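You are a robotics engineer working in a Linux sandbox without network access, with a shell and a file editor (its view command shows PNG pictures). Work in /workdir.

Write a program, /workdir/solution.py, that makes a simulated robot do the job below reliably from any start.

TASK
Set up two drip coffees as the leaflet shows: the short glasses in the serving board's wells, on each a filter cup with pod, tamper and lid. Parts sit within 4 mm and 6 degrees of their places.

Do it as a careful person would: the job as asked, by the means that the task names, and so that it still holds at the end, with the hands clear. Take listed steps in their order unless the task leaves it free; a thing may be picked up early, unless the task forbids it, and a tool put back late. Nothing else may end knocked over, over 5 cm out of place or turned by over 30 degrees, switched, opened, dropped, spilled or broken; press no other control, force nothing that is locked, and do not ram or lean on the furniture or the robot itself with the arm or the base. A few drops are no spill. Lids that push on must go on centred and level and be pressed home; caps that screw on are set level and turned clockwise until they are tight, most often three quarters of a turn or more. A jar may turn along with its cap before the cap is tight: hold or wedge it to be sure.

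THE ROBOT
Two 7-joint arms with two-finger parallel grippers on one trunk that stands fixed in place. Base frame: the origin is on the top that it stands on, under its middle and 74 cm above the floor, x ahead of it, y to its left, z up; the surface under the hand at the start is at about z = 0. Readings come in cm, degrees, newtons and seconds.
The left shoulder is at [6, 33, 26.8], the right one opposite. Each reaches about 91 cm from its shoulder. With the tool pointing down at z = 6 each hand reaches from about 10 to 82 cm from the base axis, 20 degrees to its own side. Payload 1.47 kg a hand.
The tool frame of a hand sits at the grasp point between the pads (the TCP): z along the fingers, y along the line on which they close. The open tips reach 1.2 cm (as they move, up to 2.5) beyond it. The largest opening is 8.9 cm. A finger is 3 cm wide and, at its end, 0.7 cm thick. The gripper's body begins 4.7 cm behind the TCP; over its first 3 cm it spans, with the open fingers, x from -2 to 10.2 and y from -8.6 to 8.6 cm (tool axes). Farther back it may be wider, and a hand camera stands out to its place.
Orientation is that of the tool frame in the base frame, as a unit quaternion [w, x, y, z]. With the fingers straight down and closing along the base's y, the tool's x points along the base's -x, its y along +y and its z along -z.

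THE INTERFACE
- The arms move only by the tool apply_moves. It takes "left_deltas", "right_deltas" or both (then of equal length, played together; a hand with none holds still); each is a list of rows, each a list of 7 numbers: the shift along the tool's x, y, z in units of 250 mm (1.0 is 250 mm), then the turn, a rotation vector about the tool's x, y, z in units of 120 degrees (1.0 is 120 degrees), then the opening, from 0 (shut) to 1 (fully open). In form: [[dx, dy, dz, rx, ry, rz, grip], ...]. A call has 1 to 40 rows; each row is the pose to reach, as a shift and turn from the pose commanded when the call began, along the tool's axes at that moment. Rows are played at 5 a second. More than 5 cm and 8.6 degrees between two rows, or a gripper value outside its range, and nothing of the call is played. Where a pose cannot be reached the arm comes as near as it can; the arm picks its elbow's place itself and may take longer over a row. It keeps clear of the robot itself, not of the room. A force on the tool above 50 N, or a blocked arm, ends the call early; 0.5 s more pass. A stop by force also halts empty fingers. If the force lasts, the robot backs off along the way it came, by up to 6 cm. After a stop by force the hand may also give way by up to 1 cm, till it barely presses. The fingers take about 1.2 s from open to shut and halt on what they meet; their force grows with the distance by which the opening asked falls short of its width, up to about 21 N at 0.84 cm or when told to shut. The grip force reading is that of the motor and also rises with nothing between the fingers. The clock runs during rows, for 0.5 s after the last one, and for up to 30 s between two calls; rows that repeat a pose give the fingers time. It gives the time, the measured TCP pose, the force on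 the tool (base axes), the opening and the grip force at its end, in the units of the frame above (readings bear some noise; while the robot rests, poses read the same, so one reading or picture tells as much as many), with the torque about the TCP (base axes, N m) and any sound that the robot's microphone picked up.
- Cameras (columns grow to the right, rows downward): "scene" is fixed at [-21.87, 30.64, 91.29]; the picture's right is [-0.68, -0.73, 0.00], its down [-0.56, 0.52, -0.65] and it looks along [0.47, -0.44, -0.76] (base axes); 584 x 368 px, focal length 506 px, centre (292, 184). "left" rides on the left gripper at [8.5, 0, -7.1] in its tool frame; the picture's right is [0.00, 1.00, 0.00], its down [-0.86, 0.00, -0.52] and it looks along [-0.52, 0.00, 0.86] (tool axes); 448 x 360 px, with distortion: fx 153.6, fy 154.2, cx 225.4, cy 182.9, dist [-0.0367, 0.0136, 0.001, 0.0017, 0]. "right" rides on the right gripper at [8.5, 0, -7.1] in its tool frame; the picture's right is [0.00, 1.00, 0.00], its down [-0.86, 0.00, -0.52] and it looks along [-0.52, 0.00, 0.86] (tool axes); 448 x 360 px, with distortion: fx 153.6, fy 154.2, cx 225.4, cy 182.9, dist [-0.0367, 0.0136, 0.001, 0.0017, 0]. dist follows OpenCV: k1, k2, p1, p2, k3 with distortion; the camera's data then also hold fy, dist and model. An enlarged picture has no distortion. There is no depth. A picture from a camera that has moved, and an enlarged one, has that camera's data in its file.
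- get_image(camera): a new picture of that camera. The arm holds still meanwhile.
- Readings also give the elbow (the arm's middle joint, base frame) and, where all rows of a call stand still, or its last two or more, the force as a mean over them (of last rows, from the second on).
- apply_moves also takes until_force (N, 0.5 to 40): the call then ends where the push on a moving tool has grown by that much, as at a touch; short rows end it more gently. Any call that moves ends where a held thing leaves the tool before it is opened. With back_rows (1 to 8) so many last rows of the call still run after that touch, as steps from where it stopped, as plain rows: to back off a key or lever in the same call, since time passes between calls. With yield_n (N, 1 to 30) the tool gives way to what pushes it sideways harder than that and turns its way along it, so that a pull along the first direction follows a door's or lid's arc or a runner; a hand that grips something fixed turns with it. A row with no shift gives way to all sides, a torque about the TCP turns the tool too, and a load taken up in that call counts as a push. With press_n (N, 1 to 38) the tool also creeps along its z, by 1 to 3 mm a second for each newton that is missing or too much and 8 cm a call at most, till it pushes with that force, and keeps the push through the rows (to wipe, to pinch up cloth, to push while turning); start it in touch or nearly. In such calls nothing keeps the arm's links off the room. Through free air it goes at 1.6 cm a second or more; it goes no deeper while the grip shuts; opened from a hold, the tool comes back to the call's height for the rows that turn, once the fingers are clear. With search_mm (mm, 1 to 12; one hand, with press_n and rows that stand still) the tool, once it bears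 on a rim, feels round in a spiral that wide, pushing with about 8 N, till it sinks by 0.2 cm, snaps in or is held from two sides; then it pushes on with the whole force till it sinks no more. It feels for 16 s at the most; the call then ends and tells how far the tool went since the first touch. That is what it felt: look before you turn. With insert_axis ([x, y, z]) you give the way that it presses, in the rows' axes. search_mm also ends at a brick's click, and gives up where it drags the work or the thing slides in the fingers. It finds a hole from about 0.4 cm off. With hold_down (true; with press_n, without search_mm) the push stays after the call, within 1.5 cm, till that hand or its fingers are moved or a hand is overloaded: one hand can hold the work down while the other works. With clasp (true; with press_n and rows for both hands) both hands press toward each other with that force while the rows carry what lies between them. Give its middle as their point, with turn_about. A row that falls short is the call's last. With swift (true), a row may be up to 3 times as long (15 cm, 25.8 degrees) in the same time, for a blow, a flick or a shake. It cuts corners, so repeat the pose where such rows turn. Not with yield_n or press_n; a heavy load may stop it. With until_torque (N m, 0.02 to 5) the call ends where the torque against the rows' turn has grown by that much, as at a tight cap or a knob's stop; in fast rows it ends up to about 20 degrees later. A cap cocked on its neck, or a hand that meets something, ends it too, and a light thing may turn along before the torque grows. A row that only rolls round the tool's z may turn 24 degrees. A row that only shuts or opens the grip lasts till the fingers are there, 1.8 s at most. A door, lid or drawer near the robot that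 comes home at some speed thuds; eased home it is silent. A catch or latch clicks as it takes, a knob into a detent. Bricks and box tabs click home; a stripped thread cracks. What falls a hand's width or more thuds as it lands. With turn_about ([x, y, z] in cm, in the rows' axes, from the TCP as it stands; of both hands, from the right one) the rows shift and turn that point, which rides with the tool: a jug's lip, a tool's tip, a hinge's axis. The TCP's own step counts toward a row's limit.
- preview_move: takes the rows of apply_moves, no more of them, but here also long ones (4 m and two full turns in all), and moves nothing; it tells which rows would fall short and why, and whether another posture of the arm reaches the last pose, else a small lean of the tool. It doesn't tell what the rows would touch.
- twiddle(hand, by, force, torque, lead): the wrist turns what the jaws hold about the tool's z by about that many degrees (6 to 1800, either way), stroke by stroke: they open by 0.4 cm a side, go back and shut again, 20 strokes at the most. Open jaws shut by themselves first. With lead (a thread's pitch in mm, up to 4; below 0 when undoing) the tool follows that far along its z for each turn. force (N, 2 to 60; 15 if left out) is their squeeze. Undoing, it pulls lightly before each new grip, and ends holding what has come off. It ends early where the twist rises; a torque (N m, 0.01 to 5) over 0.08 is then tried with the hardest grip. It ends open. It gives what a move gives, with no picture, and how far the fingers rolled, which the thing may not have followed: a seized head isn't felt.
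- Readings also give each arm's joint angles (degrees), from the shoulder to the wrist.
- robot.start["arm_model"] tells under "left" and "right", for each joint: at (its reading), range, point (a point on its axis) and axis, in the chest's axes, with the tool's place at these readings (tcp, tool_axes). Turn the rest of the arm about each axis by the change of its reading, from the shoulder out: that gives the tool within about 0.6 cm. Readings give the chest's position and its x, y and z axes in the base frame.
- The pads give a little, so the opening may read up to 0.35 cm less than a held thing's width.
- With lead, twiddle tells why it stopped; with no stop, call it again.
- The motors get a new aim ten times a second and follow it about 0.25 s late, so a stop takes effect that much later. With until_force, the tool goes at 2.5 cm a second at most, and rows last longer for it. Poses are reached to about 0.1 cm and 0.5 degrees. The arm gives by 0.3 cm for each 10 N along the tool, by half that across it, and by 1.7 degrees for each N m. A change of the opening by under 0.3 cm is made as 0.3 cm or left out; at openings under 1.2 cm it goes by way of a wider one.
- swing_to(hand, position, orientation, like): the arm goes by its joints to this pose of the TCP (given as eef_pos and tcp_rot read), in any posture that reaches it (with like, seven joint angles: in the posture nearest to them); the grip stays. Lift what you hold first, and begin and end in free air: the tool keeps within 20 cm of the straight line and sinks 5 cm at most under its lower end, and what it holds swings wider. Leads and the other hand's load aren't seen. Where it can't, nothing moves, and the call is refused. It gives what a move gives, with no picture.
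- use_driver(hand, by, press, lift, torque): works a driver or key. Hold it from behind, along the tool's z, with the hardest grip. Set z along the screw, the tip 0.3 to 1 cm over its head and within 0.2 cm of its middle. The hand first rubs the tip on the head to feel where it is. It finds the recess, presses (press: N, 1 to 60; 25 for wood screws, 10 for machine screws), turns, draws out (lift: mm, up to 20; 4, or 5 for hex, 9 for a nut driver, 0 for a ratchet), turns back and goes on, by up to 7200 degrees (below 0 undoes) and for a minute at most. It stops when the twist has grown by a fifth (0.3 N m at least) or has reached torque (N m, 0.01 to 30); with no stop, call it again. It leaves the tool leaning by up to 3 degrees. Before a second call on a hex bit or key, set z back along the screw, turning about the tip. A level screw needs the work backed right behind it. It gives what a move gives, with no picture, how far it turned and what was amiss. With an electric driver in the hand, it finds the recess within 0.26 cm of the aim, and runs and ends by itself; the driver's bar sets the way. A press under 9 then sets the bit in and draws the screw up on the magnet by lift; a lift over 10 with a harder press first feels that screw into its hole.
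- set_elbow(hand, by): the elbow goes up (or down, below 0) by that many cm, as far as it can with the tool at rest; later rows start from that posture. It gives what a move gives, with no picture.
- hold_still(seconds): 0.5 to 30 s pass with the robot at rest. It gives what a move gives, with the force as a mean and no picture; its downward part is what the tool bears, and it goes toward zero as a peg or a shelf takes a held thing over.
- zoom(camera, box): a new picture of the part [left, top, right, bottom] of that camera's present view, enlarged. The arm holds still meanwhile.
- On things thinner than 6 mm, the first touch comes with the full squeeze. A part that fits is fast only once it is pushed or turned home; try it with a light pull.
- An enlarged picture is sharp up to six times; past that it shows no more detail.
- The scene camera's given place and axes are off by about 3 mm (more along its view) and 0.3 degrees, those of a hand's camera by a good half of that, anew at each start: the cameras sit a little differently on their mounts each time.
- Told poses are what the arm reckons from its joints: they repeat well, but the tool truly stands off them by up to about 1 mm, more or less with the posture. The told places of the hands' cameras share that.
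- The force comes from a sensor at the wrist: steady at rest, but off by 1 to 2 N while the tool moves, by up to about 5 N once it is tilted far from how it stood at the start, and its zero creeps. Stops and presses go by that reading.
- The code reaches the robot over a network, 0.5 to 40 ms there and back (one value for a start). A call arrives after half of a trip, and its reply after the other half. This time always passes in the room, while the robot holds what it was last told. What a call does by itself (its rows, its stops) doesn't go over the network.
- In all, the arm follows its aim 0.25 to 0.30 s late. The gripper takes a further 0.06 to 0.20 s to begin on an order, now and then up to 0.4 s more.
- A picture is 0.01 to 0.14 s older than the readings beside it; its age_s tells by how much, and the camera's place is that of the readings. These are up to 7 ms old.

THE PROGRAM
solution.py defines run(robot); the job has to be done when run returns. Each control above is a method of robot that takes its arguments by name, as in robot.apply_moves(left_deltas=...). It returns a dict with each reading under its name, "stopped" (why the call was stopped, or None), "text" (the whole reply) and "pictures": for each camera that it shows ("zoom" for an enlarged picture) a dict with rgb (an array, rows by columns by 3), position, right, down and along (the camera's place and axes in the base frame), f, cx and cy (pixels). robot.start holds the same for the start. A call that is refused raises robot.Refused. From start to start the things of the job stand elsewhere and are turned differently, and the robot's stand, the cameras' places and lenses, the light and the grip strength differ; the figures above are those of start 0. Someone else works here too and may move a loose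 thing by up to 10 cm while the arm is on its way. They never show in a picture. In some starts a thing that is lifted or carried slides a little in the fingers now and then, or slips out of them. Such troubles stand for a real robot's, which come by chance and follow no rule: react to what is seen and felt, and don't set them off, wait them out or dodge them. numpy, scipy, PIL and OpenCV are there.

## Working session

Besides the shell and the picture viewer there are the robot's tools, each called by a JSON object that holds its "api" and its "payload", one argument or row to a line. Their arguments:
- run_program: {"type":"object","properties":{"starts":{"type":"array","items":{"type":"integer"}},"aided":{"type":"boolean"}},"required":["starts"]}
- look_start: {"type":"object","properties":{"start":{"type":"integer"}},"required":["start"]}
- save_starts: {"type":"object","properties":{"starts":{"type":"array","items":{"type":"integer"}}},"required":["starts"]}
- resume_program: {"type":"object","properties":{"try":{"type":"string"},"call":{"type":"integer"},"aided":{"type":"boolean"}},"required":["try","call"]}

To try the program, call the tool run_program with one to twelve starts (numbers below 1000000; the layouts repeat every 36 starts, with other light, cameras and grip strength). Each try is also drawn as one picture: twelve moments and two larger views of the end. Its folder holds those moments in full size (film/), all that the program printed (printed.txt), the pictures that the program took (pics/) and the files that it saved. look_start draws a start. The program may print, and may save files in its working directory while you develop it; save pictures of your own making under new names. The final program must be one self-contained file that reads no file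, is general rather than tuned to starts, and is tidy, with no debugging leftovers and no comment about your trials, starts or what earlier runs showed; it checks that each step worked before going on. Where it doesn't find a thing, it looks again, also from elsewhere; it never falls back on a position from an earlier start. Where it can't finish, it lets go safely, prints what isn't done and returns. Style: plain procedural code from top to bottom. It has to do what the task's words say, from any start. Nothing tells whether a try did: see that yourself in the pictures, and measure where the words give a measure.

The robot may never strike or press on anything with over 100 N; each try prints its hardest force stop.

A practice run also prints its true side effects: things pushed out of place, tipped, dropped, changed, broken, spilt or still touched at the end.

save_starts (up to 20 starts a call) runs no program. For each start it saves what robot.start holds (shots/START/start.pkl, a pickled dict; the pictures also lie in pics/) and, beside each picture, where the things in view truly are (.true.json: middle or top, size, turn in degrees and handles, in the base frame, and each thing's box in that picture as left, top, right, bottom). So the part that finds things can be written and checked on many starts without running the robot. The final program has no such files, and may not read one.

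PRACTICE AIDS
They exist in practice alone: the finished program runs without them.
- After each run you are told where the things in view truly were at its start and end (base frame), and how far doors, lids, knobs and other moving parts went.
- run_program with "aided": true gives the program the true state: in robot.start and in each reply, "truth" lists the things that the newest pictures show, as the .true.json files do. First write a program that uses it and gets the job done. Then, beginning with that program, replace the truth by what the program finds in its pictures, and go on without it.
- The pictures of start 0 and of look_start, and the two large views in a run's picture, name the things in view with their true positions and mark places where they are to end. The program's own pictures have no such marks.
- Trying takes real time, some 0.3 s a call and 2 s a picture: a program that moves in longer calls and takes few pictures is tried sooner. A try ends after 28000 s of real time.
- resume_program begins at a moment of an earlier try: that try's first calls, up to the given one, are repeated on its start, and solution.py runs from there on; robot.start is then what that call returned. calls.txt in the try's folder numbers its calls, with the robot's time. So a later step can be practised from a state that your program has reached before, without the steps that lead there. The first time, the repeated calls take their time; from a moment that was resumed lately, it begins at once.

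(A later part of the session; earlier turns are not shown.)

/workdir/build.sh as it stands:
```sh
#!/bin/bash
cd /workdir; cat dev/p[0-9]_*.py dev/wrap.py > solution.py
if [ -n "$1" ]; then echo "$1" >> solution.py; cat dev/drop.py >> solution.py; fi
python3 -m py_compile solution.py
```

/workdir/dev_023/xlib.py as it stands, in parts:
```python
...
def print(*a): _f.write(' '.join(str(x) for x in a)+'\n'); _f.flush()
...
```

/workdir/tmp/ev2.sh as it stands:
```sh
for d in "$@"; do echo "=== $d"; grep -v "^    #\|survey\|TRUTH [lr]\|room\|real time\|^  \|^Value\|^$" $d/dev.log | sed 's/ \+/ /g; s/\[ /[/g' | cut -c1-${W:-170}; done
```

{"api": "run_program", "payload": {
  "starts": [36,37,39,40,41,42,43,45,46,47,48,49],
  "aided": true
}}

```text
start 36: the program ran to its end; ended at 462 s after 378 calls; force stops 0; side effects: none; picture: runs/025_start36/film.png
truly, at the start (base frame, cm): serving board middle [32.7, -3.4, 1.2], turned -79.0 degrees; short glass middle [12.6, 1.3, 3.9], turned 133.0 degrees; filter cup middle [31.4, 33.1, 2.9], turned 34.0 degrees; coffee pod middle [19.3, -9.1, 0.8], turned -12.0 degrees; coffee tamper middle [41.5, 10.0, 1.5], turned 23.0 degrees; filter lid middle [45.6, -9.4, 1.5], turned -164.0 degrees; short glass middle [16.7, -18.3, 3.9], turned -152.0 degrees; filter cup middle [36.1, -40.8, 2.9], turned -76.0 degrees; coffee pod middle [38.9, -29.5, 0.8], turned 129.0 degrees; coffee tamper middle [32.1, -21.2, 1.5], turned -157.0 degrees; filter lid middle [49.7, -28.9, 1.5], turned -73.0 degrees; coffee leaflet middle [66.4, -0.4, 13.3], turned -84.0 degrees
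truly, at the end (base frame, cm): serving board middle [32.7, -3.4, 1.2], turned -79.0 degrees; short glass middle [33.8, -9.4, 5.1], turned -117.0 degrees; filter cup middle [31.5, 2.7, 11.3], turned -19.0 degrees; coffee pod middle [19.3, -9.1, 0.8], turned -12.0 degrees; coffee tamper middle [41.5, 10.0, 1.5], turned 23.0 degrees; filter lid middle [45.6, -9.4, 1.5], turned -164.0 degrees; short glass middle [31.5, 2.8, 5.1], turned -153.0 degrees; filter cup middle [33.9, -9.4, 11.3], turned 148.0 degrees; coffee pod middle [38.9, -29.5, 0.8], turned 129.0 degrees; coffee tamper middle [32.1, -21.2, 1.5], turned -157.0 degrees; filter lid middle [49.7, -28.9, 1.5], turned -73.0 degrees
Not set in: 2 x pod, 2 x tamper, 2 x lid

start 37: the program ran to its end; ended at 384 s after 326 calls; force stops 0; side effects: none; picture: runs/025_start37/film.png
truly, at the start (base frame, cm): serving board middle [43.4, -18.2, 1.2], turned -32.0 degrees; short glass middle [41.4, -31.1, 3.9], turned 51.0 degrees; filter cup middle [8.2, -7.7, 2.9], turned 146.0 degrees; coffee pod middle [24.1, -27.5, 0.8], turned -84.0 degrees; coffee tamper middle [26.3, -8.1, 1.5], turned -65.0 degrees; filter lid middle [35.5, 4.0, 1.5], turned 81.0 degrees; short glass middle [44.8, -45.2, 3.9], turned -28.0 degrees; filter cup middle [67.4, -38.3, 2.9], turned -126.0 degrees; coffee pod middle [59.0, -32.4, 0.8], turned -68.0 degrees; coffee tamper middle [62.6, -15.9, 1.5], turned 17.0 degrees; filter lid middle [43.2, -3.0, 1.5], turned -135.0 degrees; coffee leaflet middle [67.3, 7.4, 13.3], turned -36.0 degrees
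truly, at the end (base frame, cm): serving board middle [43.4, -18.2, 1.2], turned -32.0 degrees; short glass middle [38.2, -15.0, 5.1], turned 92.0 degrees; filter cup middle [38.3, -15.1, 11.3], turned 168.0 degrees; coffee pod middle [24.1, -27.5, 0.8], turned -84.0 degrees; coffee tamper middle [26.3, -8.1, 1.5], turned -65.0 degrees; filter lid middle [35.5, 4.0, 1.5], turned 81.0 degrees; short glass middle [48.7, -21.5, 5.1], turned 1.0 degrees; filter cup middle [48.7, -21.5, 11.3], turned -117.0 degrees; coffee pod middle [59.0, -32.4, 0.8], turned -68.0 degrees; coffee tamper middle [62.6, -15.9, 1.5], turned 17.0 degrees; filter lid middle [43.2, -3.0, 1.5], turned -135.0 degrees
Not set in: 2 x pod, 2 x tamper, 2 x lid

start 39: the program ran to its end; ended at 349 s after 295 calls; force stops 0; side effects: none; picture: runs/025_start39/film.png
truly, at the start (base frame, cm): serving board middle [28.2, -9.7, 1.2], turned -56.0 degrees; short glass middle [13.2, -9.7, 3.9], turned 41.0 degrees; filter cup middle [6.2, 13.4, 2.9], turned -151.0 degrees; coffee pod middle [41.9, -11.0, 0.8], turned 88.0 degrees; coffee tamper middle [37.7, 3.6, 1.5], turned -12.0 degrees; filter lid middle [29.2, 15.8, 1.5], turned 25.0 degrees; short glass middle [37.3, -32.8, 3.9], turned 145.0 degrees; filter cup middle [52.3, -34.1, 2.9], turned 153.0 degrees; coffee pod middle [18.5, -18.5, 0.8], turned -17.0 degrees; coffee tamper middle [27.0, -28.6, 1.5], turned -91.0 degrees; filter lid middle [57.1, -19.5, 1.5], turned 13.0 degrees; coffee leaflet middle [57.9, 9.1, 13.3], turned -57.0 degrees
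truly, at the end (base frame, cm): serving board middle [28.2, -9.7, 1.2], turned -56.0 degrees; short glass middle [31.6, -14.8, 5.1], turned 41.0 degrees; filter cup middle [24.8, -4.5, 11.3], turned 88.0 degrees; coffee pod middle [41.9, -11.0, 0.8], turned 88.0 degrees; coffee tamper middle [37.7, 3.6, 1.5], turned -12.0 degrees; filter lid middle [29.2, 15.8, 1.5], turned 25.0 degrees; short glass middle [24.8, -4.5, 5.1], turned 34.0 degrees; filter cup middle [31.7, -14.7, 11.3], turned 123.0 degrees; coffee pod middle [18.5, -18.5, 0.8], turned -17.0 degrees; coffee tamper middle [27.0, -28.6, 1.5], turned -91.0 degrees; filter lid middle [57.1, -19.5, 1.5], turned 13.0 degrees
Not set in: 2 x pod, 2 x tamper, 2 x lid

start 40: the program ran to its end; ended at 386 s after 335 calls; force stops 0; side effects: none; picture: runs/025_start40/film.png
truly, at the start (base frame, cm): serving board middle [42.2, 22.1, 1.2], turned -139.0 degrees; short glass middle [70.4, 40.7, 3.9], turned 12.0 degrees; filter cup middle [53.0, 52.3, 2.9], turned -168.0 degrees; coffee pod middle [61.7, 29.8, 0.8], turned -24.0 degrees; coffee tamper middle [76.5, 20.4, 1.5], turned 88.0 degrees; filter lid middle [26.5, 10.8, 1.5], turned 12.0 degrees; short glass middle [10.1, 21.0, 3.9], turned 146.0 degrees; filter cup middle [32.5, 32.2, 2.9], turned -97.0 degrees; coffee pod middle [28.8, -8.2, 0.8], turned 6.0 degrees; coffee tamper middle [49.2, 5.5, 1.5], turned -24.0 degrees; filter lid middle [16.7, 2.2, 1.5], turned -132.0 degrees; coffee leaflet middle [57.4, -9.9, 13.3], turned -135.0 degrees
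truly, at the end (base frame, cm): serving board middle [42.2, 22.1, 1.2], turned -139.0 degrees; short glass middle [37.5, 18.1, 5.1], turned 71.0 degrees; filter cup middle [47.0, 26.2, 11.3], turned 98.0 degrees; coffee pod middle [61.7, 29.8, 0.8], turned -24.0 degrees; coffee tamper middle [76.5, 20.4, 1.5], turned 88.0 degrees; filter lid middle [26.5, 10.8, 1.5], turned 12.0 degrees; short glass middle [46.8, 26.2, 5.1], turned -154.0 degrees; filter cup middle [37.5, 18.2, 11.3], turned -104.0 degrees; coffee pod middle [28.8, -8.2, 0.8], turned 6.0 degrees; coffee tamper middle [49.2, 5.5, 1.5], turned -24.0 degrees; filter lid middle [16.7, 2.2, 1.5], turned -132.0 degrees
Not set in: 2 x pod, 2 x tamper, 2 x lid

start 41: the program ran to its end; ended at 363 s after 308 calls; force stops 0; side effects: none; picture: runs/025_start41/film.png
truly, at the start (base frame, cm): serving board middle [33.0, -0.6, 1.2], turned 83.0 degrees; short glass middle [47.0, 16.1, 3.9], turned 72.0 degrees; filter cup middle [35.6, 39.7, 2.9], turned 5.0 degrees; coffee pod middle [47.9, 7.1, 0.8], turned -54.0 degrees; coffee tamper middle [16.1, 14.2, 1.5], turned -26.0 degrees; filter lid middle [37.9, 24.7, 1.5], turned -44.0 degrees; short glass middle [37.2, -20.6, 3.9], turned 132.0 degrees; filter cup middle [11.4, -21.4, 2.9], turned 157.0 degrees; coffee pod middle [40.1, -30.8, 0.8], turned 92.0 degrees; coffee tamper middle [18.6, 6.3, 1.5], turned -101.0 degrees; filter lid middle [47.4, -8.8, 1.5], turned 15.0 degrees; coffee leaflet middle [65.4, -2.5, 13.3], turned -99.0 degrees
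truly, at the end (base frame, cm): serving board middle [33.0, -0.6, 1.2], turned 83.0 degrees; short glass middle [32.2, -6.9, 5.1], turned 99.0 degrees; filter cup middle [33.7, 5.4, 11.3], turned -12.0 degrees; coffee pod middle [47.9, 7.1, 0.8], turned -54.0 degrees; coffee tamper middle [16.1, 14.2, 1.5], turned -26.0 degrees; filter lid middle [37.9, 24.7, 1.5], turned -44.0 degrees; short glass middle [33.7, 5.5, 5.1], turned 147.0 degrees; filter cup middle [32.1, -6.9, 11.3], turned 126.0 degrees; coffee pod middle [40.1, -30.8, 0.8], turned 92.0 degrees; coffee tamper middle [18.6, 6.3, 1.5], turned -101.0 degrees; filter lid middle [47.4, -8.8, 1.5], turned 15.0 degrees
Not set in: 2 x pod, 2 x tamper, 2 x lid

start 42: the program ran to its end; ended at 462 s after 378 calls; force stops 0; side effects: none; picture: runs/025_start42/film.png
truly, at the start (base frame, cm): serving board middle [34.5, -18.7, 1.2], turned -80.0 degrees; short glass middle [16.1, 4.2, 3.9], turned 2.0 degrees; filter cup middle [14.3, -20.0, 2.9], turned 61.0 degrees; coffee pod middle [32.9, 0.7, 0.8], turned 26.0 degrees; coffee tamper middle [24.5, 19.8, 1.5], turned 10.0 degrees; filter lid middle [46.7, 6.4, 1.5], turned 27.0 degrees; short glass middle [52.9, -51.7, 3.9], turned 172.0 degrees; filter cup middle [38.7, -53.1, 2.9], turned -167.0 degrees; coffee pod middle [20.0, -33.8, 0.8], turned -2.0 degrees; coffee tamper middle [48.4, -7.8, 1.5], turned -175.0 degrees; filter lid middle [52.8, -22.1, 1.5], turned -149.0 degrees; coffee leaflet middle [63.1, 3.8, 13.3], turned -76.0 degrees
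truly, at the end (base frame, cm): serving board middle [34.5, -18.7, 1.2], turned -80.0 degrees; short glass middle [33.4, -12.6, 5.1], turned -28.0 degrees; filter cup middle [33.3, -12.7, 11.3], turned 38.0 degrees; coffee pod middle [32.9, 0.7, 0.8], turned 26.0 degrees; coffee tamper middle [24.5, 19.8, 1.5], turned 10.0 degrees; filter lid middle [46.7, 6.4, 1.5], turned 27.0 degrees; short glass middle [35.7, -24.8, 5.1], turned -162.0 degrees; filter cup middle [35.7, -24.8, 11.3], turned 132.0 degrees; coffee pod middle [19.5, -33.6, 0.8], turned 0.0 degrees; coffee tamper middle [48.4, -7.8, 1.5], turned -175.0 degrees; filter lid middle [52.8, -22.1, 1.5], turned -149.0 degrees
Not set in: 2 x pod, 2 x tamper, 2 x lid

start 43: the program ran to its end; ended at 277 s after 235 calls; force stops 0; side effects: none; picture: runs/025_start43/film.png
truly, at the start (base frame, cm): serving board middle [42.2, -19.9, 1.2], turned -31.0 degrees; short glass middle [37.2, -32.4, 3.9], turned -128.0 degrees; filter cup middle [12.9, 1.1, 2.9], turned -23.0 degrees; coffee pod middle [25.2, -32.6, 0.8], turned -33.0 degrees; coffee tamper middle [19.6, -14.3, 1.5], turned 106.0 degrees; filter lid middle [54.1, -10.2, 1.5], turned -48.0 degrees; short glass middle [33.8, -43.6, 3.9], turned 130.0 degrees; filter cup middle [54.4, -57.5, 2.9], turned -117.0 degrees; coffee pod middle [45.4, -39.6, 0.8], turned -75.0 degrees; coffee tamper middle [70.7, -30.1, 1.5], turned 68.0 degrees; filter lid middle [62.1, -24.6, 1.5], turned -66.0 degrees; coffee leaflet middle [49.6, 11.1, 13.3], turned -34.0 degrees
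truly, at the end (base frame, cm): serving board middle [42.2, -19.9, 1.2], turned -31.0 degrees; short glass middle [47.6, -23.0, 5.1], turned 106.0 degrees; filter cup middle [36.9, -16.8, 11.3], turned -17.0 degrees; coffee pod middle [25.2, -32.6, 0.8], turned -33.0 degrees; coffee tamper middle [19.6, -14.3, 1.5], turned 106.0 degrees; filter lid middle [54.1, -10.2, 1.5], turned -48.0 degrees; short glass middle [36.9, -16.8, 5.1], turned -177.0 degrees; filter cup middle [47.7, -23.1, 11.3], turned -76.0 degrees; coffee pod middle [48.5, -66.0, 0.8], turned -84.0 degrees; coffee tamper middle [70.7, -30.1, 1.5], turned 68.0 degrees; filter lid middle [62.1, -24.6, 1.5], turned -66.0 degrees; coffee leaflet middle [49.6, 11.1, 13.3], turned -34.0 degrees
Not set in: 2 x pod, 2 x tamper, 2 x lid

start 45: the program ran to its end; ended at 359 s after 285 calls; force stops 0; side effects: none; picture: runs/025_start45/film.png
truly, at the start (base frame, cm): serving board middle [33.6, -9.4, 1.2], turned -88.0 degrees; short glass middle [13.4, -0.3, 3.9], turned -131.0 degrees; filter cup middle [13.1, 18.3, 2.9], turned -59.0 degrees; coffee pod middle [41.7, 11.1, 0.8], turned 29.0 degrees; coffee tamper middle [48.0, -17.0, 1.5], turned -21.0 degrees; filter lid middle [46.8, -2.2, 1.5], turned -41.0 degrees; short glass middle [13.8, -9.6, 3.9], turned -4.0 degrees; filter cup middle [55.8, -31.8, 2.9], turned -44.0 degrees; coffee pod middle [27.1, -38.2, 0.8], turned 93.0 degrees; coffee tamper middle [35.9, -40.3, 1.5], turned -106.0 degrees; filter lid middle [20.7, -19.2, 1.5], turned -154.0 degrees; coffee leaflet middle [64.8, 3.9, 13.3], turned -87.0 degrees
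truly, at the end (base frame, cm): serving board middle [33.6, -9.4, 1.2], turned -88.0 degrees; short glass middle [33.9, -15.6, 5.1], turned -161.0 degrees; filter cup middle [33.9, -15.6, 11.3], turned -30.0 degrees; coffee pod middle [41.7, 11.1, 0.8], turned 29.0 degrees; coffee tamper middle [48.0, -17.0, 1.5], turned -21.0 degrees; filter lid middle [46.8, -2.2, 1.5], turned -41.0 degrees; short glass middle [33.3, -3.2, 5.1], turned -22.0 degrees; filter cup middle [33.4, -3.1, 11.3], turned -81.0 degrees; coffee pod middle [27.1, -38.2, 0.8], turned 93.0 degrees; coffee tamper middle [35.9, -40.3, 1.5], turned -106.0 degrees; filter lid middle [25.0, -25.3, 1.5], turned -139.0 degrees
Not set in: 2 x pod, 2 x tamper, 2 x lid

start 46: the program ran to its end; ended at 350 s after 291 calls; force stops 0; side effects: none; picture: runs/025_start46/film.png
truly, at the start (base frame, cm): serving board middle [30.2, -8.7, 1.2], turned -78.0 degrees; short glass middle [38.3, 16.6, 3.9], turned -48.0 degrees; filter cup middle [22.3, 15.7, 2.9], turned 78.0 degrees; coffee pod middle [13.7, 5.8, 0.8], turned 163.0 degrees; coffee tamper middle [43.7, -9.0, 1.5], turned -146.0 degrees; filter lid middle [43.5, 7.1, 1.5], turned 70.0 degrees; short glass middle [49.0, -28.6, 3.9], turned -10.0 degrees; filter cup middle [33.2, -43.1, 2.9], turned 65.0 degrees; coffee pod middle [38.2, -27.8, 0.8], turned 3.0 degrees; coffee tamper middle [14.2, -14.0, 1.5], turned -12.0 degrees; filter lid middle [45.2, -18.0, 1.5], turned 160.0 degrees; coffee leaflet middle [62.7, 5.5, 13.3], turned -81.0 degrees
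truly, at the end (base frame, cm): serving board middle [30.2, -8.7, 1.2], turned -78.0 degrees; short glass middle [31.6, -14.8, 5.1], turned -71.0 degrees; filter cup middle [28.9, -2.6, 11.3], turned 55.0 degrees; coffee pod middle [13.7, 5.8, 0.8], turned 163.0 degrees; coffee tamper middle [43.7, -9.0, 1.5], turned -146.0 degrees; filter lid middle [43.5, 7.1, 1.5], turned 70.0 degrees; short glass middle [28.9, -2.7, 5.1], turned 34.0 degrees; filter cup middle [31.6, -14.7, 11.3], turned 152.0 degrees; coffee pod middle [38.2, -27.8, 0.8], turned 3.0 degrees; coffee tamper middle [14.2, -14.0, 1.5], turned -12.0 degrees; filter lid middle [45.2, -18.0, 1.5], turned 160.0 degrees
Not set in: 2 x pod, 2 x tamper, 2 x lid

start 47: the program ran to its end; ended at 348 s after 283 calls; force stops 0; side effects: none; picture: runs/025_start47/film.png
truly, at the start (base frame, cm): serving board middle [29.8, -23.0, 1.2], turned -48.0 degrees; short glass middle [11.8, -11.8, 3.9], turned -58.0 degrees; filter cup middle [22.7, -0.7, 2.9], turned -67.0 degrees; coffee pod middle [16.4, 10.2, 0.8], turned 4.0 degrees; coffee tamper middle [36.3, 6.1, 1.5], turned 155.0 degrees; filter lid middle [40.4, -2.9, 1.5], turned -103.0 degrees; short glass middle [63.3, -46.1, 3.9], turned 17.0 degrees; filter cup middle [46.8, -51.5, 2.9], turned -116.0 degrees; coffee pod middle [54.8, -40.5, 0.8], turned 93.0 degrees; coffee tamper middle [23.9, -44.4, 1.5], turned 25.0 degrees; filter lid middle [50.8, -31.8, 1.5], turned -19.0 degrees; coffee leaflet middle [55.1, 5.8, 13.3], turned -56.0 degrees
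truly, at the end (base frame, cm): serving board middle [29.8, -23.0, 1.2], turned -48.0 degrees; short glass middle [33.8, -27.6, 5.1], turned -80.0 degrees; filter cup middle [33.9, -27.6, 11.3], turned 86.0 degrees; coffee pod middle [16.4, 10.2, 0.8], turned 4.0 degrees; coffee tamper middle [36.3, 6.1, 1.5], turned 155.0 degrees; filter lid middle [40.4, -2.9, 1.5], turned -103.0 degrees; short glass middle [25.7, -18.5, 5.1], turned 9.0 degrees; filter cup middle [25.7, -18.4, 11.3], turned -57.0 degrees; coffee pod middle [54.8, -40.5, 0.8], turned 93.0 degrees; coffee tamper middle [23.9, -44.4, 1.5], turned 25.0 degrees; filter lid middle [50.8, -31.8, 1.5], turned -19.0 degrees
Not set in: 2 x pod, 2 x tamper, 2 x lid

start 48: the program ran to its end; ended at 456 s after 379 calls; force stops 0; side effects: none; picture: runs/025_start48/film.png
truly, at the start (base frame, cm): serving board middle [24.5, -28.1, 1.2], turned 63.0 degrees; short glass middle [16.9, -5.9, 3.9], turned -98.0 degrees; filter cup middle [19.0, 10.4, 2.9], turned -74.0 degrees; coffee pod middle [29.5, 5.7, 0.8], turned -137.0 degrees; coffee tamper middle [47.6, 13.3, 1.5], turned -85.0 degrees; filter lid middle [47.3, -14.7, 1.5], turned 154.0 degrees; short glass middle [46.0, -57.7, 3.9], turned 63.0 degrees; filter cup middle [15.8, -57.5, 2.9], turned 30.0 degrees; coffee pod middle [37.3, -50.3, 0.8], turned 19.0 degrees; coffee tamper middle [45.1, -45.1, 1.5], turned 161.0 degrees; filter lid middle [43.3, -27.3, 1.5], turned 163.0 degrees; coffee leaflet middle [65.6, -33.3, 13.3], turned -88.0 degrees
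truly, at the end (base frame, cm): serving board middle [24.5, -28.1, 1.2], turned 63.0 degrees; short glass middle [8.5, -1.8, 2.7], turned -97.0 degrees; filter cup middle [19.0, 10.4, 2.9], turned -74.0 degrees; coffee pod middle [29.5, 5.7, 0.8], turned -137.0 degrees; coffee tamper middle [47.6, 13.3, 1.5], turned -85.0 degrees; filter lid middle [47.3, -14.7, 1.5], turned 154.0 degrees; short glass middle [27.5, -22.6, 5.1], turned 168.0 degrees; filter cup middle [15.8, -57.5, 2.9], turned 30.0 degrees; coffee pod middle [37.3, -50.3, 0.8], turned 19.0 degrees; coffee tamper middle [45.1, -45.1, 1.5], turned 161.0 degrees; filter lid middle [43.3, -27.3, 1.5], turned 163.0 degrees
Not set in: 1 x glass, 2 x cup, 2 x pod, 2 x tamper, 2 x lid

start 49: the program ran to its end; ended at 384 s after 308 calls; force stops 0; side effects: none; picture: runs/025_start49/film.png
truly, at the start (base frame, cm): serving board middle [20.2, -13.1, 1.2], turned -165.0 degrees; short glass middle [20.4, 2.9, 3.9], turned -173.0 degrees; filter cup middle [12.4, 16.1, 2.9], turned 111.0 degrees; coffee pod middle [30.0, 7.9, 0.8], turned 68.0 degrees; coffee tamper middle [36.0, 29.3, 1.5], turned 72.0 degrees; filter lid middle [42.0, -12.8, 1.5], turned -57.0 degrees; short glass middle [42.4, 5.5, 3.9], turned -9.0 degrees; filter cup middle [35.3, -27.8, 2.9], turned -6.0 degrees; coffee pod middle [34.5, -39.4, 0.8], turned -70.0 degrees; coffee tamper middle [18.8, -29.3, 1.5], turned -14.0 degrees; filter lid middle [43.1, 19.5, 1.5], turned -105.0 degrees; coffee leaflet middle [62.1, 10.1, 13.3], turned -75.0 degrees
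truly, at the end (base frame, cm): serving board middle [20.2, -13.2, 1.2], turned -165.0 degrees; short glass middle [26.1, -11.5, 5.1], turned -172.0 degrees; filter cup middle [14.2, -14.7, 11.3], turned -39.0 degrees; coffee pod middle [30.0, 7.9, 0.8], turned 68.0 degrees; coffee tamper middle [36.0, 29.3, 1.5], turned 72.0 degrees; filter lid middle [42.0, -12.8, 1.5], turned -57.0 degrees; short glass middle [14.2, -14.7, 5.1], turned 65.0 degrees; filter cup middle [26.1, -11.5, 11.3], turned -169.0 degrees; coffee pod middle [33.8, -40.3, 0.8], turned -71.0 degrees; coffee tamper middle [18.8, -29.3, 1.5], turned -14.0 degrees; filter lid middle [43.1, 19.5, 1.5], turned -105.0 degrees
Not set in: 2 x pod, 2 x tamper, 2 x lid
```

```bash
cd /workdir && for r in runs/025_*; do echo "== $r"; grep "DROP\|TRUTH scene\|LOST\|RELAY\|EXC\|REFUSED" $r/dev.log | sed 's/ \+/ /g' | grep -v "DROP\|LOST" | python3 -c "
import sys,re
for l in sys.stdin:
    if 'TRUTH' in l: print(l[:9],re.findall(r\"\('(?:glass|cup)', \[[^\]]*\], \d+\)\",l))
    else: print(l[:100].strip())
"; done; W=150 bash tmp/ev2.sh runs/025_start48 | grep -v "see\| grip"
```

```text
== runs/025_start36
[ 53.4] T ["('glass', [18.7, 8.5, 2.8], 86)"]
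[ 267.7]  ["('cup', [24.2, -33.6, 3.6], 104)"]
[ 418.7] RELAY [ 32. -48. 0.] [0. 0. 1.] 11.94
== runs/025_start37
[ 65.0] T ["('glass', [32.2, -36.9, 2.8], 86)"]
[ 179.0] RELAY [ 42.08 -36.62 2.44] [ 0.49 -0.87 0.07] 9.13
[ 317.4]  ["('cup', [66.8, -42.4, 2.9], 0)"]
== runs/025_start39
[ 76.3] T ["('glass', [43.8, -41.7, 2.8], 86)"]
[ 252.5]  ["('cup', [35.7, -24.5, 3.5], 18)"]
== runs/025_start40
[ 111.8]  ["('glass', [84.0, 42.0, 2.8], 86)"]
[ 229.8] RELAY [66.06 40.63 2.44] [0.5 0.86 0.07] 10.62
[ 257.4] RELAY [40. 0. 0.] [0. 0. 1.] 9.55
[ 322.8]  ["('cup', [61.0, 44.7, 2.9], 0)"]
== runs/025_start41
[ 76.3] T ["('glass', [33.3, 20.3, 2.8], 86)"]
[ 221.6] RELAY [ 60. -44. 0.] [0. 0. 1.] 9.75
[ 283.4]  ["('cup', [33.9, 38.6, 2.9], 0)"]
== runs/025_start42
[ 76.9] T ["('glass', [57.9, -51.4, 2.8], 86)"]
[ 223.6] RELAY [ 72. -52. 0.] [0. 0. 1.] 6.78
[ 287.6]  ["('cup', [25.2, -30.4, 3.6], 104)"]
[ 420.8] RELAY [ 56. -52. 0.] [0. 0. 1.] 9.18
== runs/025_start43
[ 48.0] T ["('glass', [48.5, -35.9, 2.8], 86)", "('glass', [33.8, -43.6, 3.9], 0)"]
[ 212.1]  ["('cup', [60.3, -59.5, 2.9], 0)"]
== runs/025_start45
[ 54.0] T ["('glass', [13.4, -0.3, 3.9], 0)", "('glass', [17.0, -23.1, 2.8], 86)"]
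[ 192.3] RELAY [52.92 46.37 2.44] [ 0.79 -0.61 0.07] 10.01
[ 220.8] RELAY [52. 52. 0.] [0. 0. 1.] 7.96
[ 286.2]  ["('cup', [66.6, -36.5, 2.9], 0)"]
== runs/025_start46
[ 71.8] T ["('glass', [56.4, -37.4, 2.8], 86)"]
[ 215.2] RELAY [ 72. -40. 0.] [0. 0. 1.] 6.49
[ 276.4]  ["('cup', [24.2, -37.9, 2.9], 0)"]
== runs/025_start47
[ 50.0] T ["('glass', [64.5, -57.9, 2.8], 86)"]
[ 192.2] RELAY [36. 36. 0.] [0. 0. 1.] 8.20
[ 276.6]  ["('cup', [18.7, -8.5, 2.9], 0)"]
== runs/025_start48
[ 68.7] T ["('glass', [8.5, -1.8, 2.7], 86)"]
== runs/025_start49
[ 84.1] T ["('glass', [34.9, -1.2, 2.8], 86)"]
[ 230.0] RELAY [ 49.19 -25.31 2.44] [ 0.72 -0.69 0.07] 9.57
[ 297.6]  ["('cup', [33.5, -33.0, 2.9], 0)"]
=== runs/025_start48
[41.9] choose glass 1.02 left [17.12 -5.63 0. ] 0 [74. -8. -0. 137. -0. 51. -1.]
[63.2] DROP glass -26.33 [18.82 -3.91 18.06]
[68.7] LOST [17.07 -5.88 16.48] False
[68.7] TRUTH scene [('glass', [8.5, -1.8, 2.7], 86)]
[136.4] ODD [10. -2. 2.] 0.84
[157.2] FALLEN glass 3 0.24 [10.4 -1.9 20.7 145.1] 0.24 [9.5 -2.1 85.7 172.2] 0.23 [9.8 -2.1 10.3 36. ] 0.22 [10.1 -2.3 23.7 189.7]
[157.2] ODD [10. 5. 2.] 0.22
[177.8] FALLEN glass 3 0.22 [9.6 -2. 86. 169.6] 0.20 [10.7 -3.1 86.6 274.3] 0.19 [10.5 -1.2 25. 84.1] 0.19 [10.5 -3.2 85.7 92.3]
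[177.8] ODD [17. 42. 2.] 0.20
[187.6] FALLEN glass 3 0.10 [10.2 37.9 86.1 141.2] 0.09 [11.5 36.7 86.1 136.4] 0.09 [11.8 36.2 86.2 127.5] 0.08 [11.4 38.6 25.5 9.2]
[187.6] ODD [45. -18. 2.] 0.17
[202.2] FALLEN glass 3 0.14 [46.8 -14.2 86.1 273. ] 0.13 [48. -15.1 85. 40.7] 0.12 [45.5 -20.3 87.6 251.9] 0.12 [47.1 -15.3 86. 14.3]
[202.2] choose glass 1.92 right [45.86 -57.5 0. ] 0 [-32. 4. 0. 123. -0. 53. -2.]
[231.2] lowered, short by -0.16 off [0.02 0.01]
[236.2] PLACED glass rel [0. 0. 0.] abs [0.04 0.01] lean 0.35
[283.9] ODD [10. -2. 2.] 0.36
[305.6] FALLEN glass 3 0.25 [10.3 -2. 22.3 145.8] 0.23 [9.5 -2.1 85.1 171.3] 0.21 [10.1 -2.2 26.5 186.6] 0.21 [11.1 -2.5 24.3 2.8]
[305.6] choose glass 16.81 left [11.51 -2.83 0.93] -46 [83. -8. -9. 134. 17. 71. -145.]
[383.5] ODD [10. -2. 2.] 0.94
[403.3] FALLEN glass 3 0.25 [10.3 -1.9 19.7 140.7] 0.24 [9.9 -2.1 10.3 36.6] 0.23 [9.5 -2. 85.4 172.1] 0.22 [10.2 -2.3 25. 188.1]
[403.3] ODD [10. 5. 2.] 0.24
[423.7] FALLEN glass 3 0.22 [9.7 -2. 85.6 169.2] 0.20 [10.6 -3.1 85.9 95.9] 0.19 [10.5 -2.8 85.9 267.3] 0.19 [10.5 -1.2 24.9 83.5]
[423.7] ODD [17. 42. 2.] 0.20
[435.2] FALLEN glass 3 0.10 [10. 38.3 86.1 -38.2] 0.09 [11.8 36.4 86.2 133.7] 0.09 [11. 37.5 86.1 306.6] 0.07 [11.8 38.5 27.3 34.2]
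[435.2] ODD [30. 8. 2.] 0.15
[448.6] FALLEN glass 3 0.16 [30.4 6.7 10.5 39.3] 0.14 [29.7 5.8 86.3 237.3] 0.14 [29.6 5.7 86.6 235.4] 0.13 [29.9 5.9 86.3 64.7]
[455.5] END [('glass', [8.5, -1.8, 2.7], 86)]
```

```bash
cd /workdir && rm -rf runs/024_*/pics && ./build.sh && rm -rf dev_025 && cp -r dev dev_025
```

```text
(no output)
```

{"api": "run_program", "payload": {
  "starts": [82,83,92,93,94,95,96,97,98,99,100,101],
  "aided": true
}}

```text
start 82: the program ran to its end; ended at 341 s after 287 calls; force stops 0; side effects: none; picture: runs/026_start82/film.png
truly, at the start (base frame, cm): serving board middle [30.2, -8.7, 1.2], turned -78.0 degrees; short glass middle [38.3, 16.6, 3.9], turned -48.0 degrees; filter cup middle [22.3, 15.7, 2.9], turned 78.0 degrees; coffee pod middle [13.7, 5.8, 0.8], turned 163.0 degrees; coffee tamper middle [43.7, -9.0, 1.5], turned -146.0 degrees; filter lid middle [43.5, 7.1, 1.5], turned 70.0 degrees; short glass middle [49.0, -28.6, 3.9], turned -10.0 degrees; filter cup middle [33.2, -43.1, 2.9], turned 65.0 degrees; coffee pod middle [38.2, -27.8, 0.8], turned 3.0 degrees; coffee tamper middle [14.2, -14.0, 1.5], turned -12.0 degrees; filter lid middle [45.2, -18.0, 1.5], turned 160.0 degrees; coffee leaflet middle [62.7, 5.5, 13.3], turned -81.0 degrees
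truly, at the end (base frame, cm): serving board middle [30.2, -8.7, 1.2], turned -78.0 degrees; short glass middle [31.6, -14.7, 5.1], turned -70.0 degrees; filter cup middle [29.0, -2.6, 11.3], turned 55.0 degrees; filter lid middle [31.6, -14.7, 15.1], turned 63.0 degrees; short glass middle [29.0, -2.6, 5.1], turned 34.0 degrees; filter cup middle [31.6, -14.7, 11.3], turned 102.0 degrees; filter lid middle [29.0, -2.7, 15.1], turned -171.0 degrees
All parts of both coffees are set in.

start 83: the program ran to its end; ended at 324 s after 256 calls; force stops 0; side effects: none; picture: runs/026_start83/film.png
truly, at the start (base frame, cm): serving board middle [29.8, -23.0, 1.2], turned -48.0 degrees; short glass middle [11.8, -11.8, 3.9], turned -58.0 degrees; filter cup middle [22.7, -0.7, 2.9], turned -67.0 degrees; coffee pod middle [16.4, 10.2, 0.8], turned 4.0 degrees; coffee tamper middle [36.3, 6.1, 1.5], turned 155.0 degrees; filter lid middle [40.4, -2.9, 1.5], turned -103.0 degrees; short glass middle [63.3, -46.1, 3.9], turned 17.0 degrees; filter cup middle [46.8, -51.5, 2.9], turned -116.0 degrees; coffee pod middle [54.8, -40.5, 0.8], turned 93.0 degrees; coffee tamper middle [23.9, -44.4, 1.5], turned 25.0 degrees; filter lid middle [50.8, -31.8, 1.5], turned -19.0 degrees; coffee leaflet middle [55.1, 5.8, 13.3], turned -56.0 degrees
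truly, at the end (base frame, cm): serving board middle [29.8, -23.0, 1.2], turned -48.0 degrees; short glass middle [25.7, -18.5, 5.1], turned -80.0 degrees; filter cup middle [25.7, -18.5, 11.3], turned -74.0 degrees; filter lid middle [25.7, -18.4, 15.1], turned -126.0 degrees; short glass middle [33.9, -27.7, 5.1], turned 39.0 degrees; filter cup middle [34.0, -27.6, 11.3], turned -79.0 degrees; filter lid middle [33.9, -27.6, 15.1], turned -18.0 degrees
All parts of both coffees are set in.

start 92: the program ran to its end; ended at 442 s after 363 calls; force stops 0; side effects: none; picture: runs/026_start92/film.png
truly, at the start (base frame, cm): serving board middle [33.9, -36.8, 1.2], turned 46.0 degrees; short glass middle [21.6, 6.0, 3.9], turned -62.0 degrees; filter cup middle [19.4, -14.8, 2.9], turned -107.0 degrees; coffee pod middle [45.4, -22.1, 0.8], turned 3.0 degrees; coffee tamper middle [24.9, -4.9, 1.5], turned -158.0 degrees; filter lid middle [39.1, 6.3, 1.5], turned 161.0 degrees; short glass middle [54.8, -28.3, 3.9], turned 134.0 degrees; filter cup middle [50.2, -57.0, 2.9], turned -93.0 degrees; coffee pod middle [52.5, -17.2, 0.8], turned -94.0 degrees; coffee tamper middle [68.5, -24.7, 1.5], turned 70.0 degrees; filter lid middle [35.7, -10.5, 1.5], turned 123.0 degrees; coffee leaflet middle [70.1, -1.2, 13.3], turned -32.0 degrees
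truly, at the end (base frame, cm): serving board middle [33.9, -36.8, 1.2], turned 46.0 degrees; short glass middle [38.3, -32.3, 5.1], turned -129.0 degrees; filter cup middle [29.7, -41.3, 11.3], turned -174.0 degrees; filter lid middle [29.8, -41.3, 15.1], turned 100.0 degrees; short glass middle [29.7, -41.2, 5.1], turned -136.0 degrees; filter cup middle [38.4, -32.2, 11.3], turned -61.0 degrees; filter lid middle [38.3, -32.2, 15.1], turned 85.0 degrees
All parts of both coffees are set in.

start 93: the program ran to its end; ended at 512 s after 417 calls; force stops 0; side effects: none; picture: runs/026_start93/film.png
truly, at the start (base frame, cm): serving board middle [33.4, -17.1, 1.2], turned -78.0 degrees; short glass middle [21.6, 14.7, 3.9], turned 128.0 degrees; filter cup middle [15.4, -7.4, 2.9], turned 8.0 degrees; coffee pod middle [36.0, 1.9, 0.8], turned -67.0 degrees; coffee tamper middle [48.8, -16.3, 1.5], turned -137.0 degrees; filter lid middle [43.6, 6.1, 1.5], turned 9.0 degrees; short glass middle [41.6, -34.5, 3.9], turned -78.0 degrees; filter cup middle [40.7, -47.8, 2.9], turned 106.0 degrees; coffee pod middle [22.0, -35.3, 0.8], turned 151.0 degrees; coffee tamper middle [52.7, -31.4, 1.5], turned -157.0 degrees; filter lid middle [45.0, -5.7, 1.5], turned -113.0 degrees; coffee leaflet middle [65.5, -15.3, 13.3], turned -80.0 degrees
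truly, at the end (base frame, cm): serving board middle [33.2, -17.2, 1.2], turned -79.0 degrees; short glass middle [32.0, -11.1, 5.1], turned 89.0 degrees; filter cup middle [32.0, -11.2, 11.3], turned 23.0 degrees; filter lid middle [34.3, -23.2, 15.1], turned 9.0 degrees; short glass middle [34.3, -23.2, 5.1], turned 49.0 degrees; filter cup middle [34.3, -23.2, 11.3], turned -165.0 degrees; filter lid middle [32.0, -11.1, 15.1], turned -128.0 degrees
All parts of both coffees are set in.

start 94: the program ran to its end; ended at 352 s after 284 calls; force stops 0; side effects: none; picture: runs/026_start94/film.png
truly, at the start (base frame, cm): serving board middle [45.4, 22.9, 1.2], turned -149.0 degrees; short glass middle [47.6, 50.4, 3.9], turned -162.0 degrees; filter cup middle [80.1, 46.4, 2.9], turned 53.0 degrees; coffee pod middle [71.1, 23.1, 0.8], turned -23.0 degrees; coffee tamper middle [59.1, 34.6, 1.5], turned 163.0 degrees; filter lid middle [52.5, 10.3, 1.5], turned -9.0 degrees; short glass middle [17.8, 20.1, 3.9], turned 97.0 degrees; filter cup middle [5.4, 18.1, 2.9], turned -144.0 degrees; coffee pod middle [36.1, 4.7, 0.8], turned -84.0 degrees; coffee tamper middle [26.8, 11.2, 1.5], turned -108.0 degrees; filter lid middle [33.8, 41.0, 1.5], turned -44.0 degrees; coffee leaflet middle [65.9, -3.4, 13.3], turned -155.0 degrees
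truly, at the end (base frame, cm): serving board middle [45.5, 22.9, 1.2], turned -149.0 degrees; short glass middle [40.1, 19.8, 5.1], turned 153.0 degrees; filter cup middle [40.1, 19.7, 11.3], turned 24.0 degrees; filter lid middle [50.8, 26.0, 15.1], turned -31.0 degrees; short glass middle [50.8, 26.0, 5.1], turned 127.0 degrees; filter cup middle [50.9, 26.1, 11.3], turned -107.0 degrees; filter lid middle [40.2, 19.6, 15.1], turned -82.0 degrees
All parts of both coffees are set in.

start 95: the program ran to its end; ended at 396 s after 314 calls; force stops 0; side effects: none; picture: runs/026_start95/film.png
truly, at the start (base frame, cm): serving board middle [50.5, 1.5, 1.2], turned -6.0 degrees; short glass middle [26.9, -0.1, 3.9], turned 135.0 degrees; filter cup middle [14.8, -9.8, 2.9], turned -156.0 degrees; coffee pod middle [47.7, 15.7, 0.8], turned 101.0 degrees; coffee tamper middle [44.7, -21.2, 1.5], turned 133.0 degrees; filter lid middle [71.8, 7.0, 1.5], turned -12.0 degrees; short glass middle [55.1, -19.7, 3.9], turned 179.0 degrees; filter cup middle [83.3, -24.6, 2.9], turned 40.0 degrees; coffee pod middle [66.1, -22.6, 0.8], turned -19.0 degrees; coffee tamper middle [71.6, 16.5, 1.5], turned -58.0 degrees; filter lid middle [72.6, -7.1, 1.5], turned -156.0 degrees; coffee leaflet middle [43.1, 33.2, 13.3], turned -6.0 degrees
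truly, at the end (base frame, cm): serving board middle [50.5, 1.5, 1.2], turned -6.0 degrees; short glass middle [56.6, 0.8, 5.1], turned 165.0 degrees; filter cup middle [56.7, 0.7, 11.3], turned -110.0 degrees; filter lid middle [56.9, 0.7, 15.1], turned -20.0 degrees; short glass middle [44.3, 2.1, 5.1], turned -151.0 degrees; filter cup middle [44.3, 2.1, 11.3], turned 99.0 degrees; filter lid middle [44.4, 2.1, 15.1], turned -29.0 degrees; coffee leaflet middle [43.1, 33.2, 13.3], turned -6.0 degrees
All parts of both coffees are set in.

start 96: the program ran to its end; ended at 319 s after 250 calls; force stops 0; side effects: none; picture: runs/026_start96/film.png
truly, at the start (base frame, cm): serving board middle [38.3, -17.7, 1.2], turned -34.0 degrees; short glass middle [28.4, 7.9, 3.9], turned -82.0 degrees; filter cup middle [19.2, -7.9, 2.9], turned -58.0 degrees; coffee pod middle [12.2, 6.4, 0.8], turned -84.0 degrees; coffee tamper middle [23.8, -22.5, 1.5], turned 8.0 degrees; filter lid middle [42.1, 0.1, 1.5], turned 39.0 degrees; short glass middle [37.7, -38.6, 3.9], turned 44.0 degrees; filter cup middle [32.6, -53.6, 2.9], turned -11.0 degrees; coffee pod middle [74.6, -29.1, 0.8], turned -122.0 degrees; coffee tamper middle [67.6, -26.0, 1.5], turned -45.0 degrees; filter lid middle [52.8, -11.4, 1.5], turned 161.0 degrees; coffee leaflet middle [59.8, 7.2, 13.3], turned -37.0 degrees
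truly, at the end (base frame, cm): serving board middle [38.3, -17.7, 1.2], turned -34.0 degrees; short glass middle [43.5, -21.1, 5.1], turned -127.0 degrees; filter cup middle [33.2, -14.3, 11.3], turned -43.0 degrees; filter lid middle [33.2, -14.3, 15.1], turned 24.0 degrees; short glass middle [33.2, -14.2, 5.1], turned 89.0 degrees; filter cup middle [43.5, -21.1, 11.3], turned 56.0 degrees; filter lid middle [43.5, -21.1, 15.1], turned 153.0 degrees
All parts of both coffees are set in.

start 97: the program ran to its end; ended at 334 s after 270 calls; force stops 0; side effects: none; picture: runs/026_start97/film.png
truly, at the start (base frame, cm): serving board middle [30.5, 6.0, 1.2], turned 109.0 degrees; short glass middle [35.9, 47.1, 3.9], turned 132.0 degrees; filter cup middle [41.6, 31.1, 2.9], turned 171.0 degrees; coffee pod middle [25.2, 23.3, 0.8], turned -172.0 degrees; coffee tamper middle [47.1, 2.6, 1.5], turned -116.0 degrees; filter lid middle [42.6, 19.6, 1.5], turned 98.0 degrees; short glass middle [15.2, -1.8, 3.9], turned 110.0 degrees; filter cup middle [18.9, -27.8, 2.9], turned 31.0 degrees; coffee pod middle [51.6, -20.4, 0.8], turned 138.0 degrees; coffee tamper middle [28.3, -21.7, 1.5], turned -15.0 degrees; filter lid middle [37.9, -15.8, 1.5], turned 33.0 degrees; coffee leaflet middle [64.4, 11.3, 13.3], turned -85.0 degrees
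truly, at the end (base frame, cm): serving board middle [30.5, 6.0, 1.2], turned 109.0 degrees; short glass middle [32.5, 0.1, 5.1], turned 57.0 degrees; filter cup middle [32.5, 0.1, 11.3], turned 119.0 degrees; filter lid middle [28.3, 11.9, 15.1], turned 105.0 degrees; short glass middle [28.4, 11.9, 5.1], turned 117.0 degrees; filter cup middle [28.4, 11.9, 11.3], turned 60.0 degrees; filter lid middle [32.5, 0.2, 15.1], turned 55.0 degrees
All parts of both coffees are set in.

start 98: the program ran to its end; ended at 369 s after 297 calls; force stops 0; side effects: none; picture: runs/026_start98/film.png
truly, at the start (base frame, cm): serving board middle [33.7, -3.8, 1.2], turned 102.0 degrees; short glass middle [36.5, 33.2, 3.9], turned 98.0 degrees; filter cup middle [28.2, 18.5, 2.9], turned -33.0 degrees; coffee pod middle [43.4, 17.4, 0.8], turned 106.0 degrees; coffee tamper middle [9.6, 20.5, 1.5], turned 128.0 degrees; filter lid middle [44.4, 5.1, 1.5], turned 94.0 degrees; short glass middle [18.6, -25.6, 3.9], turned 152.0 degrees; filter cup middle [37.2, -24.7, 2.9], turned -36.0 degrees; coffee pod middle [47.4, -12.7, 0.8], turned 103.0 degrees; coffee tamper middle [53.3, -22.8, 1.5], turned 151.0 degrees; filter lid middle [17.4, -3.6, 1.5], turned 54.0 degrees; coffee leaflet middle [61.8, 7.2, 13.3], turned -81.0 degrees
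truly, at the end (base frame, cm): serving board middle [33.7, -3.8, 1.2], turned 102.0 degrees; short glass middle [32.4, 2.3, 5.1], turned 46.0 degrees; filter cup middle [35.1, -9.8, 11.3], turned -64.0 degrees; filter lid middle [35.1, -9.8, 15.1], turned 86.0 degrees; short glass middle [35.0, -9.9, 5.1], turned 160.0 degrees; filter cup middle [32.4, 2.4, 11.3], turned 1.0 degrees; filter lid middle [32.4, 2.4, 15.1], turned 39.0 degrees
All parts of both coffees are set in.

start 99: the program ran to its end; ended at 309 s after 266 calls; force stops 0; side effects: none; picture: runs/026_start99/film.png
truly, at the start (base frame, cm): serving board middle [35.3, -23.1, 1.2], turned -65.0 degrees; short glass middle [29.3, -37.3, 3.9], turned -145.0 degrees; filter cup middle [12.5, -6.7, 2.9], turned 124.0 degrees; coffee pod middle [15.1, 6.9, 0.8], turned 98.0 degrees; coffee tamper middle [30.5, -5.1, 1.5], turned -66.0 degrees; filter lid middle [50.1, -39.1, 1.5], turned -161.0 degrees; short glass middle [47.4, -14.1, 3.9], turned -42.0 degrees; filter cup middle [29.7, -54.7, 2.9], turned 116.0 degrees; coffee pod middle [40.2, -49.9, 0.8], turned 90.0 degrees; coffee tamper middle [65.4, -28.6, 1.5], turned 72.0 degrees; filter lid middle [60.9, -50.1, 1.5], turned 49.0 degrees; coffee leaflet middle [59.7, 2.1, 13.3], turned -56.0 degrees
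truly, at the end (base frame, cm): serving board middle [35.3, -23.1, 1.2], turned -65.0 degrees; short glass middle [37.9, -28.8, 5.1], turned -126.0 degrees; filter cup middle [38.1, -28.8, 11.3], turned 131.0 degrees; filter lid middle [32.9, -17.4, 15.1], turned -123.0 degrees; short glass middle [32.8, -17.5, 5.1], turned -30.0 degrees; filter cup middle [32.8, -17.4, 11.3], turned -169.0 degrees; coffee pod middle [22.9, -33.7, 0.8], turned 68.0 degrees; filter lid middle [38.0, -28.8, 15.1], turned 71.0 degrees
All parts of both coffees are set in.

start 100: the program ran to its end; ended at 466 s after 370 calls; force stops 0; side effects: none; picture: runs/026_start100/film.png
truly, at the start (base frame, cm): serving board middle [28.6, -13.9, 1.2], turned -81.0 degrees; short glass middle [13.7, -5.9, 3.9], turned 130.0 degrees; filter cup middle [36.3, 18.1, 2.9], turned -8.0 degrees; coffee pod middle [32.7, 8.2, 0.8], turned 6.0 degrees; coffee tamper middle [21.9, 3.6, 1.5], turned -107.0 degrees; filter lid middle [41.1, -3.9, 1.5], turned -134.0 degrees; short glass middle [21.4, -36.0, 3.9], turned -94.0 degrees; coffee pod middle [46.7, -30.8, 0.8], turned 61.0 degrees; coffee tamper middle [16.9, -21.4, 1.5], turned -12.0 degrees; filter lid middle [43.2, -20.7, 1.5], turned -11.0 degrees; coffee leaflet middle [62.5, -9.6, 13.3], turned -82.0 degrees
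truly, at the end (base frame, cm): serving board middle [28.6, -13.9, 1.2], turned -81.0 degrees; short glass middle [27.7, -7.6, 5.1], turned 145.0 degrees; filter cup middle [29.8, -20.1, 11.3], turned -38.0 degrees; filter lid middle [29.8, -19.9, 15.1], turned -156.0 degrees; short glass middle [29.6, -20.0, 5.1], turned -25.0 degrees; filter cup middle [27.6, -7.8, 11.3], turned 123.0 degrees; filter lid middle [27.6, -7.8, 15.1], turned -18.0 degrees
All parts of both coffees are set in.

start 101: the program ran to its end; ended at 403 s after 305 calls; force stops 0; side effects: none; picture: runs/026_start101/film.png
truly, at the start (base frame, cm): serving board middle [53.2, -3.8, 1.2], turned -180.0 degrees; short glass middle [66.6, -22.6, 3.9], turned 105.0 degrees; filter cup middle [79.8, 7.0, 2.9], turned 139.0 degrees; coffee pod middle [49.2, 13.3, 0.8], turned -139.0 degrees; coffee tamper middle [57.5, -20.1, 1.5], turned -148.0 degrees; filter lid middle [72.1, -6.8, 1.5], turned -85.0 degrees; short glass middle [67.6, 7.4, 3.9], turned 172.0 degrees; filter cup middle [20.2, 0.2, 2.9], turned 20.0 degrees; coffee pod middle [19.3, -10.9, 0.8], turned -119.0 degrees; coffee tamper middle [30.2, 0.4, 1.5], turned -174.0 degrees; filter lid middle [38.8, -15.8, 1.5], turned 50.0 degrees; coffee leaflet middle [56.0, -39.8, 13.3], turned 166.0 degrees
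truly, at the end (base frame, cm): serving board middle [53.2, -3.8, 1.2], turned -180.0 degrees; short glass middle [59.4, -3.8, 5.1], turned 128.0 degrees; filter cup middle [47.1, -3.8, 11.3], turned 116.0 degrees; filter lid middle [46.9, -3.8, 15.1], turned -70.0 degrees; short glass middle [46.9, -3.7, 5.1], turned 172.0 degrees; filter cup middle [59.4, -3.7, 11.3], turned -17.0 degrees; filter lid middle [59.4, -3.7, 15.1], turned 65.0 degrees; coffee leaflet middle [56.0, -39.8, 13.3], turned 166.0 degrees
All parts of both coffees are set in.
```

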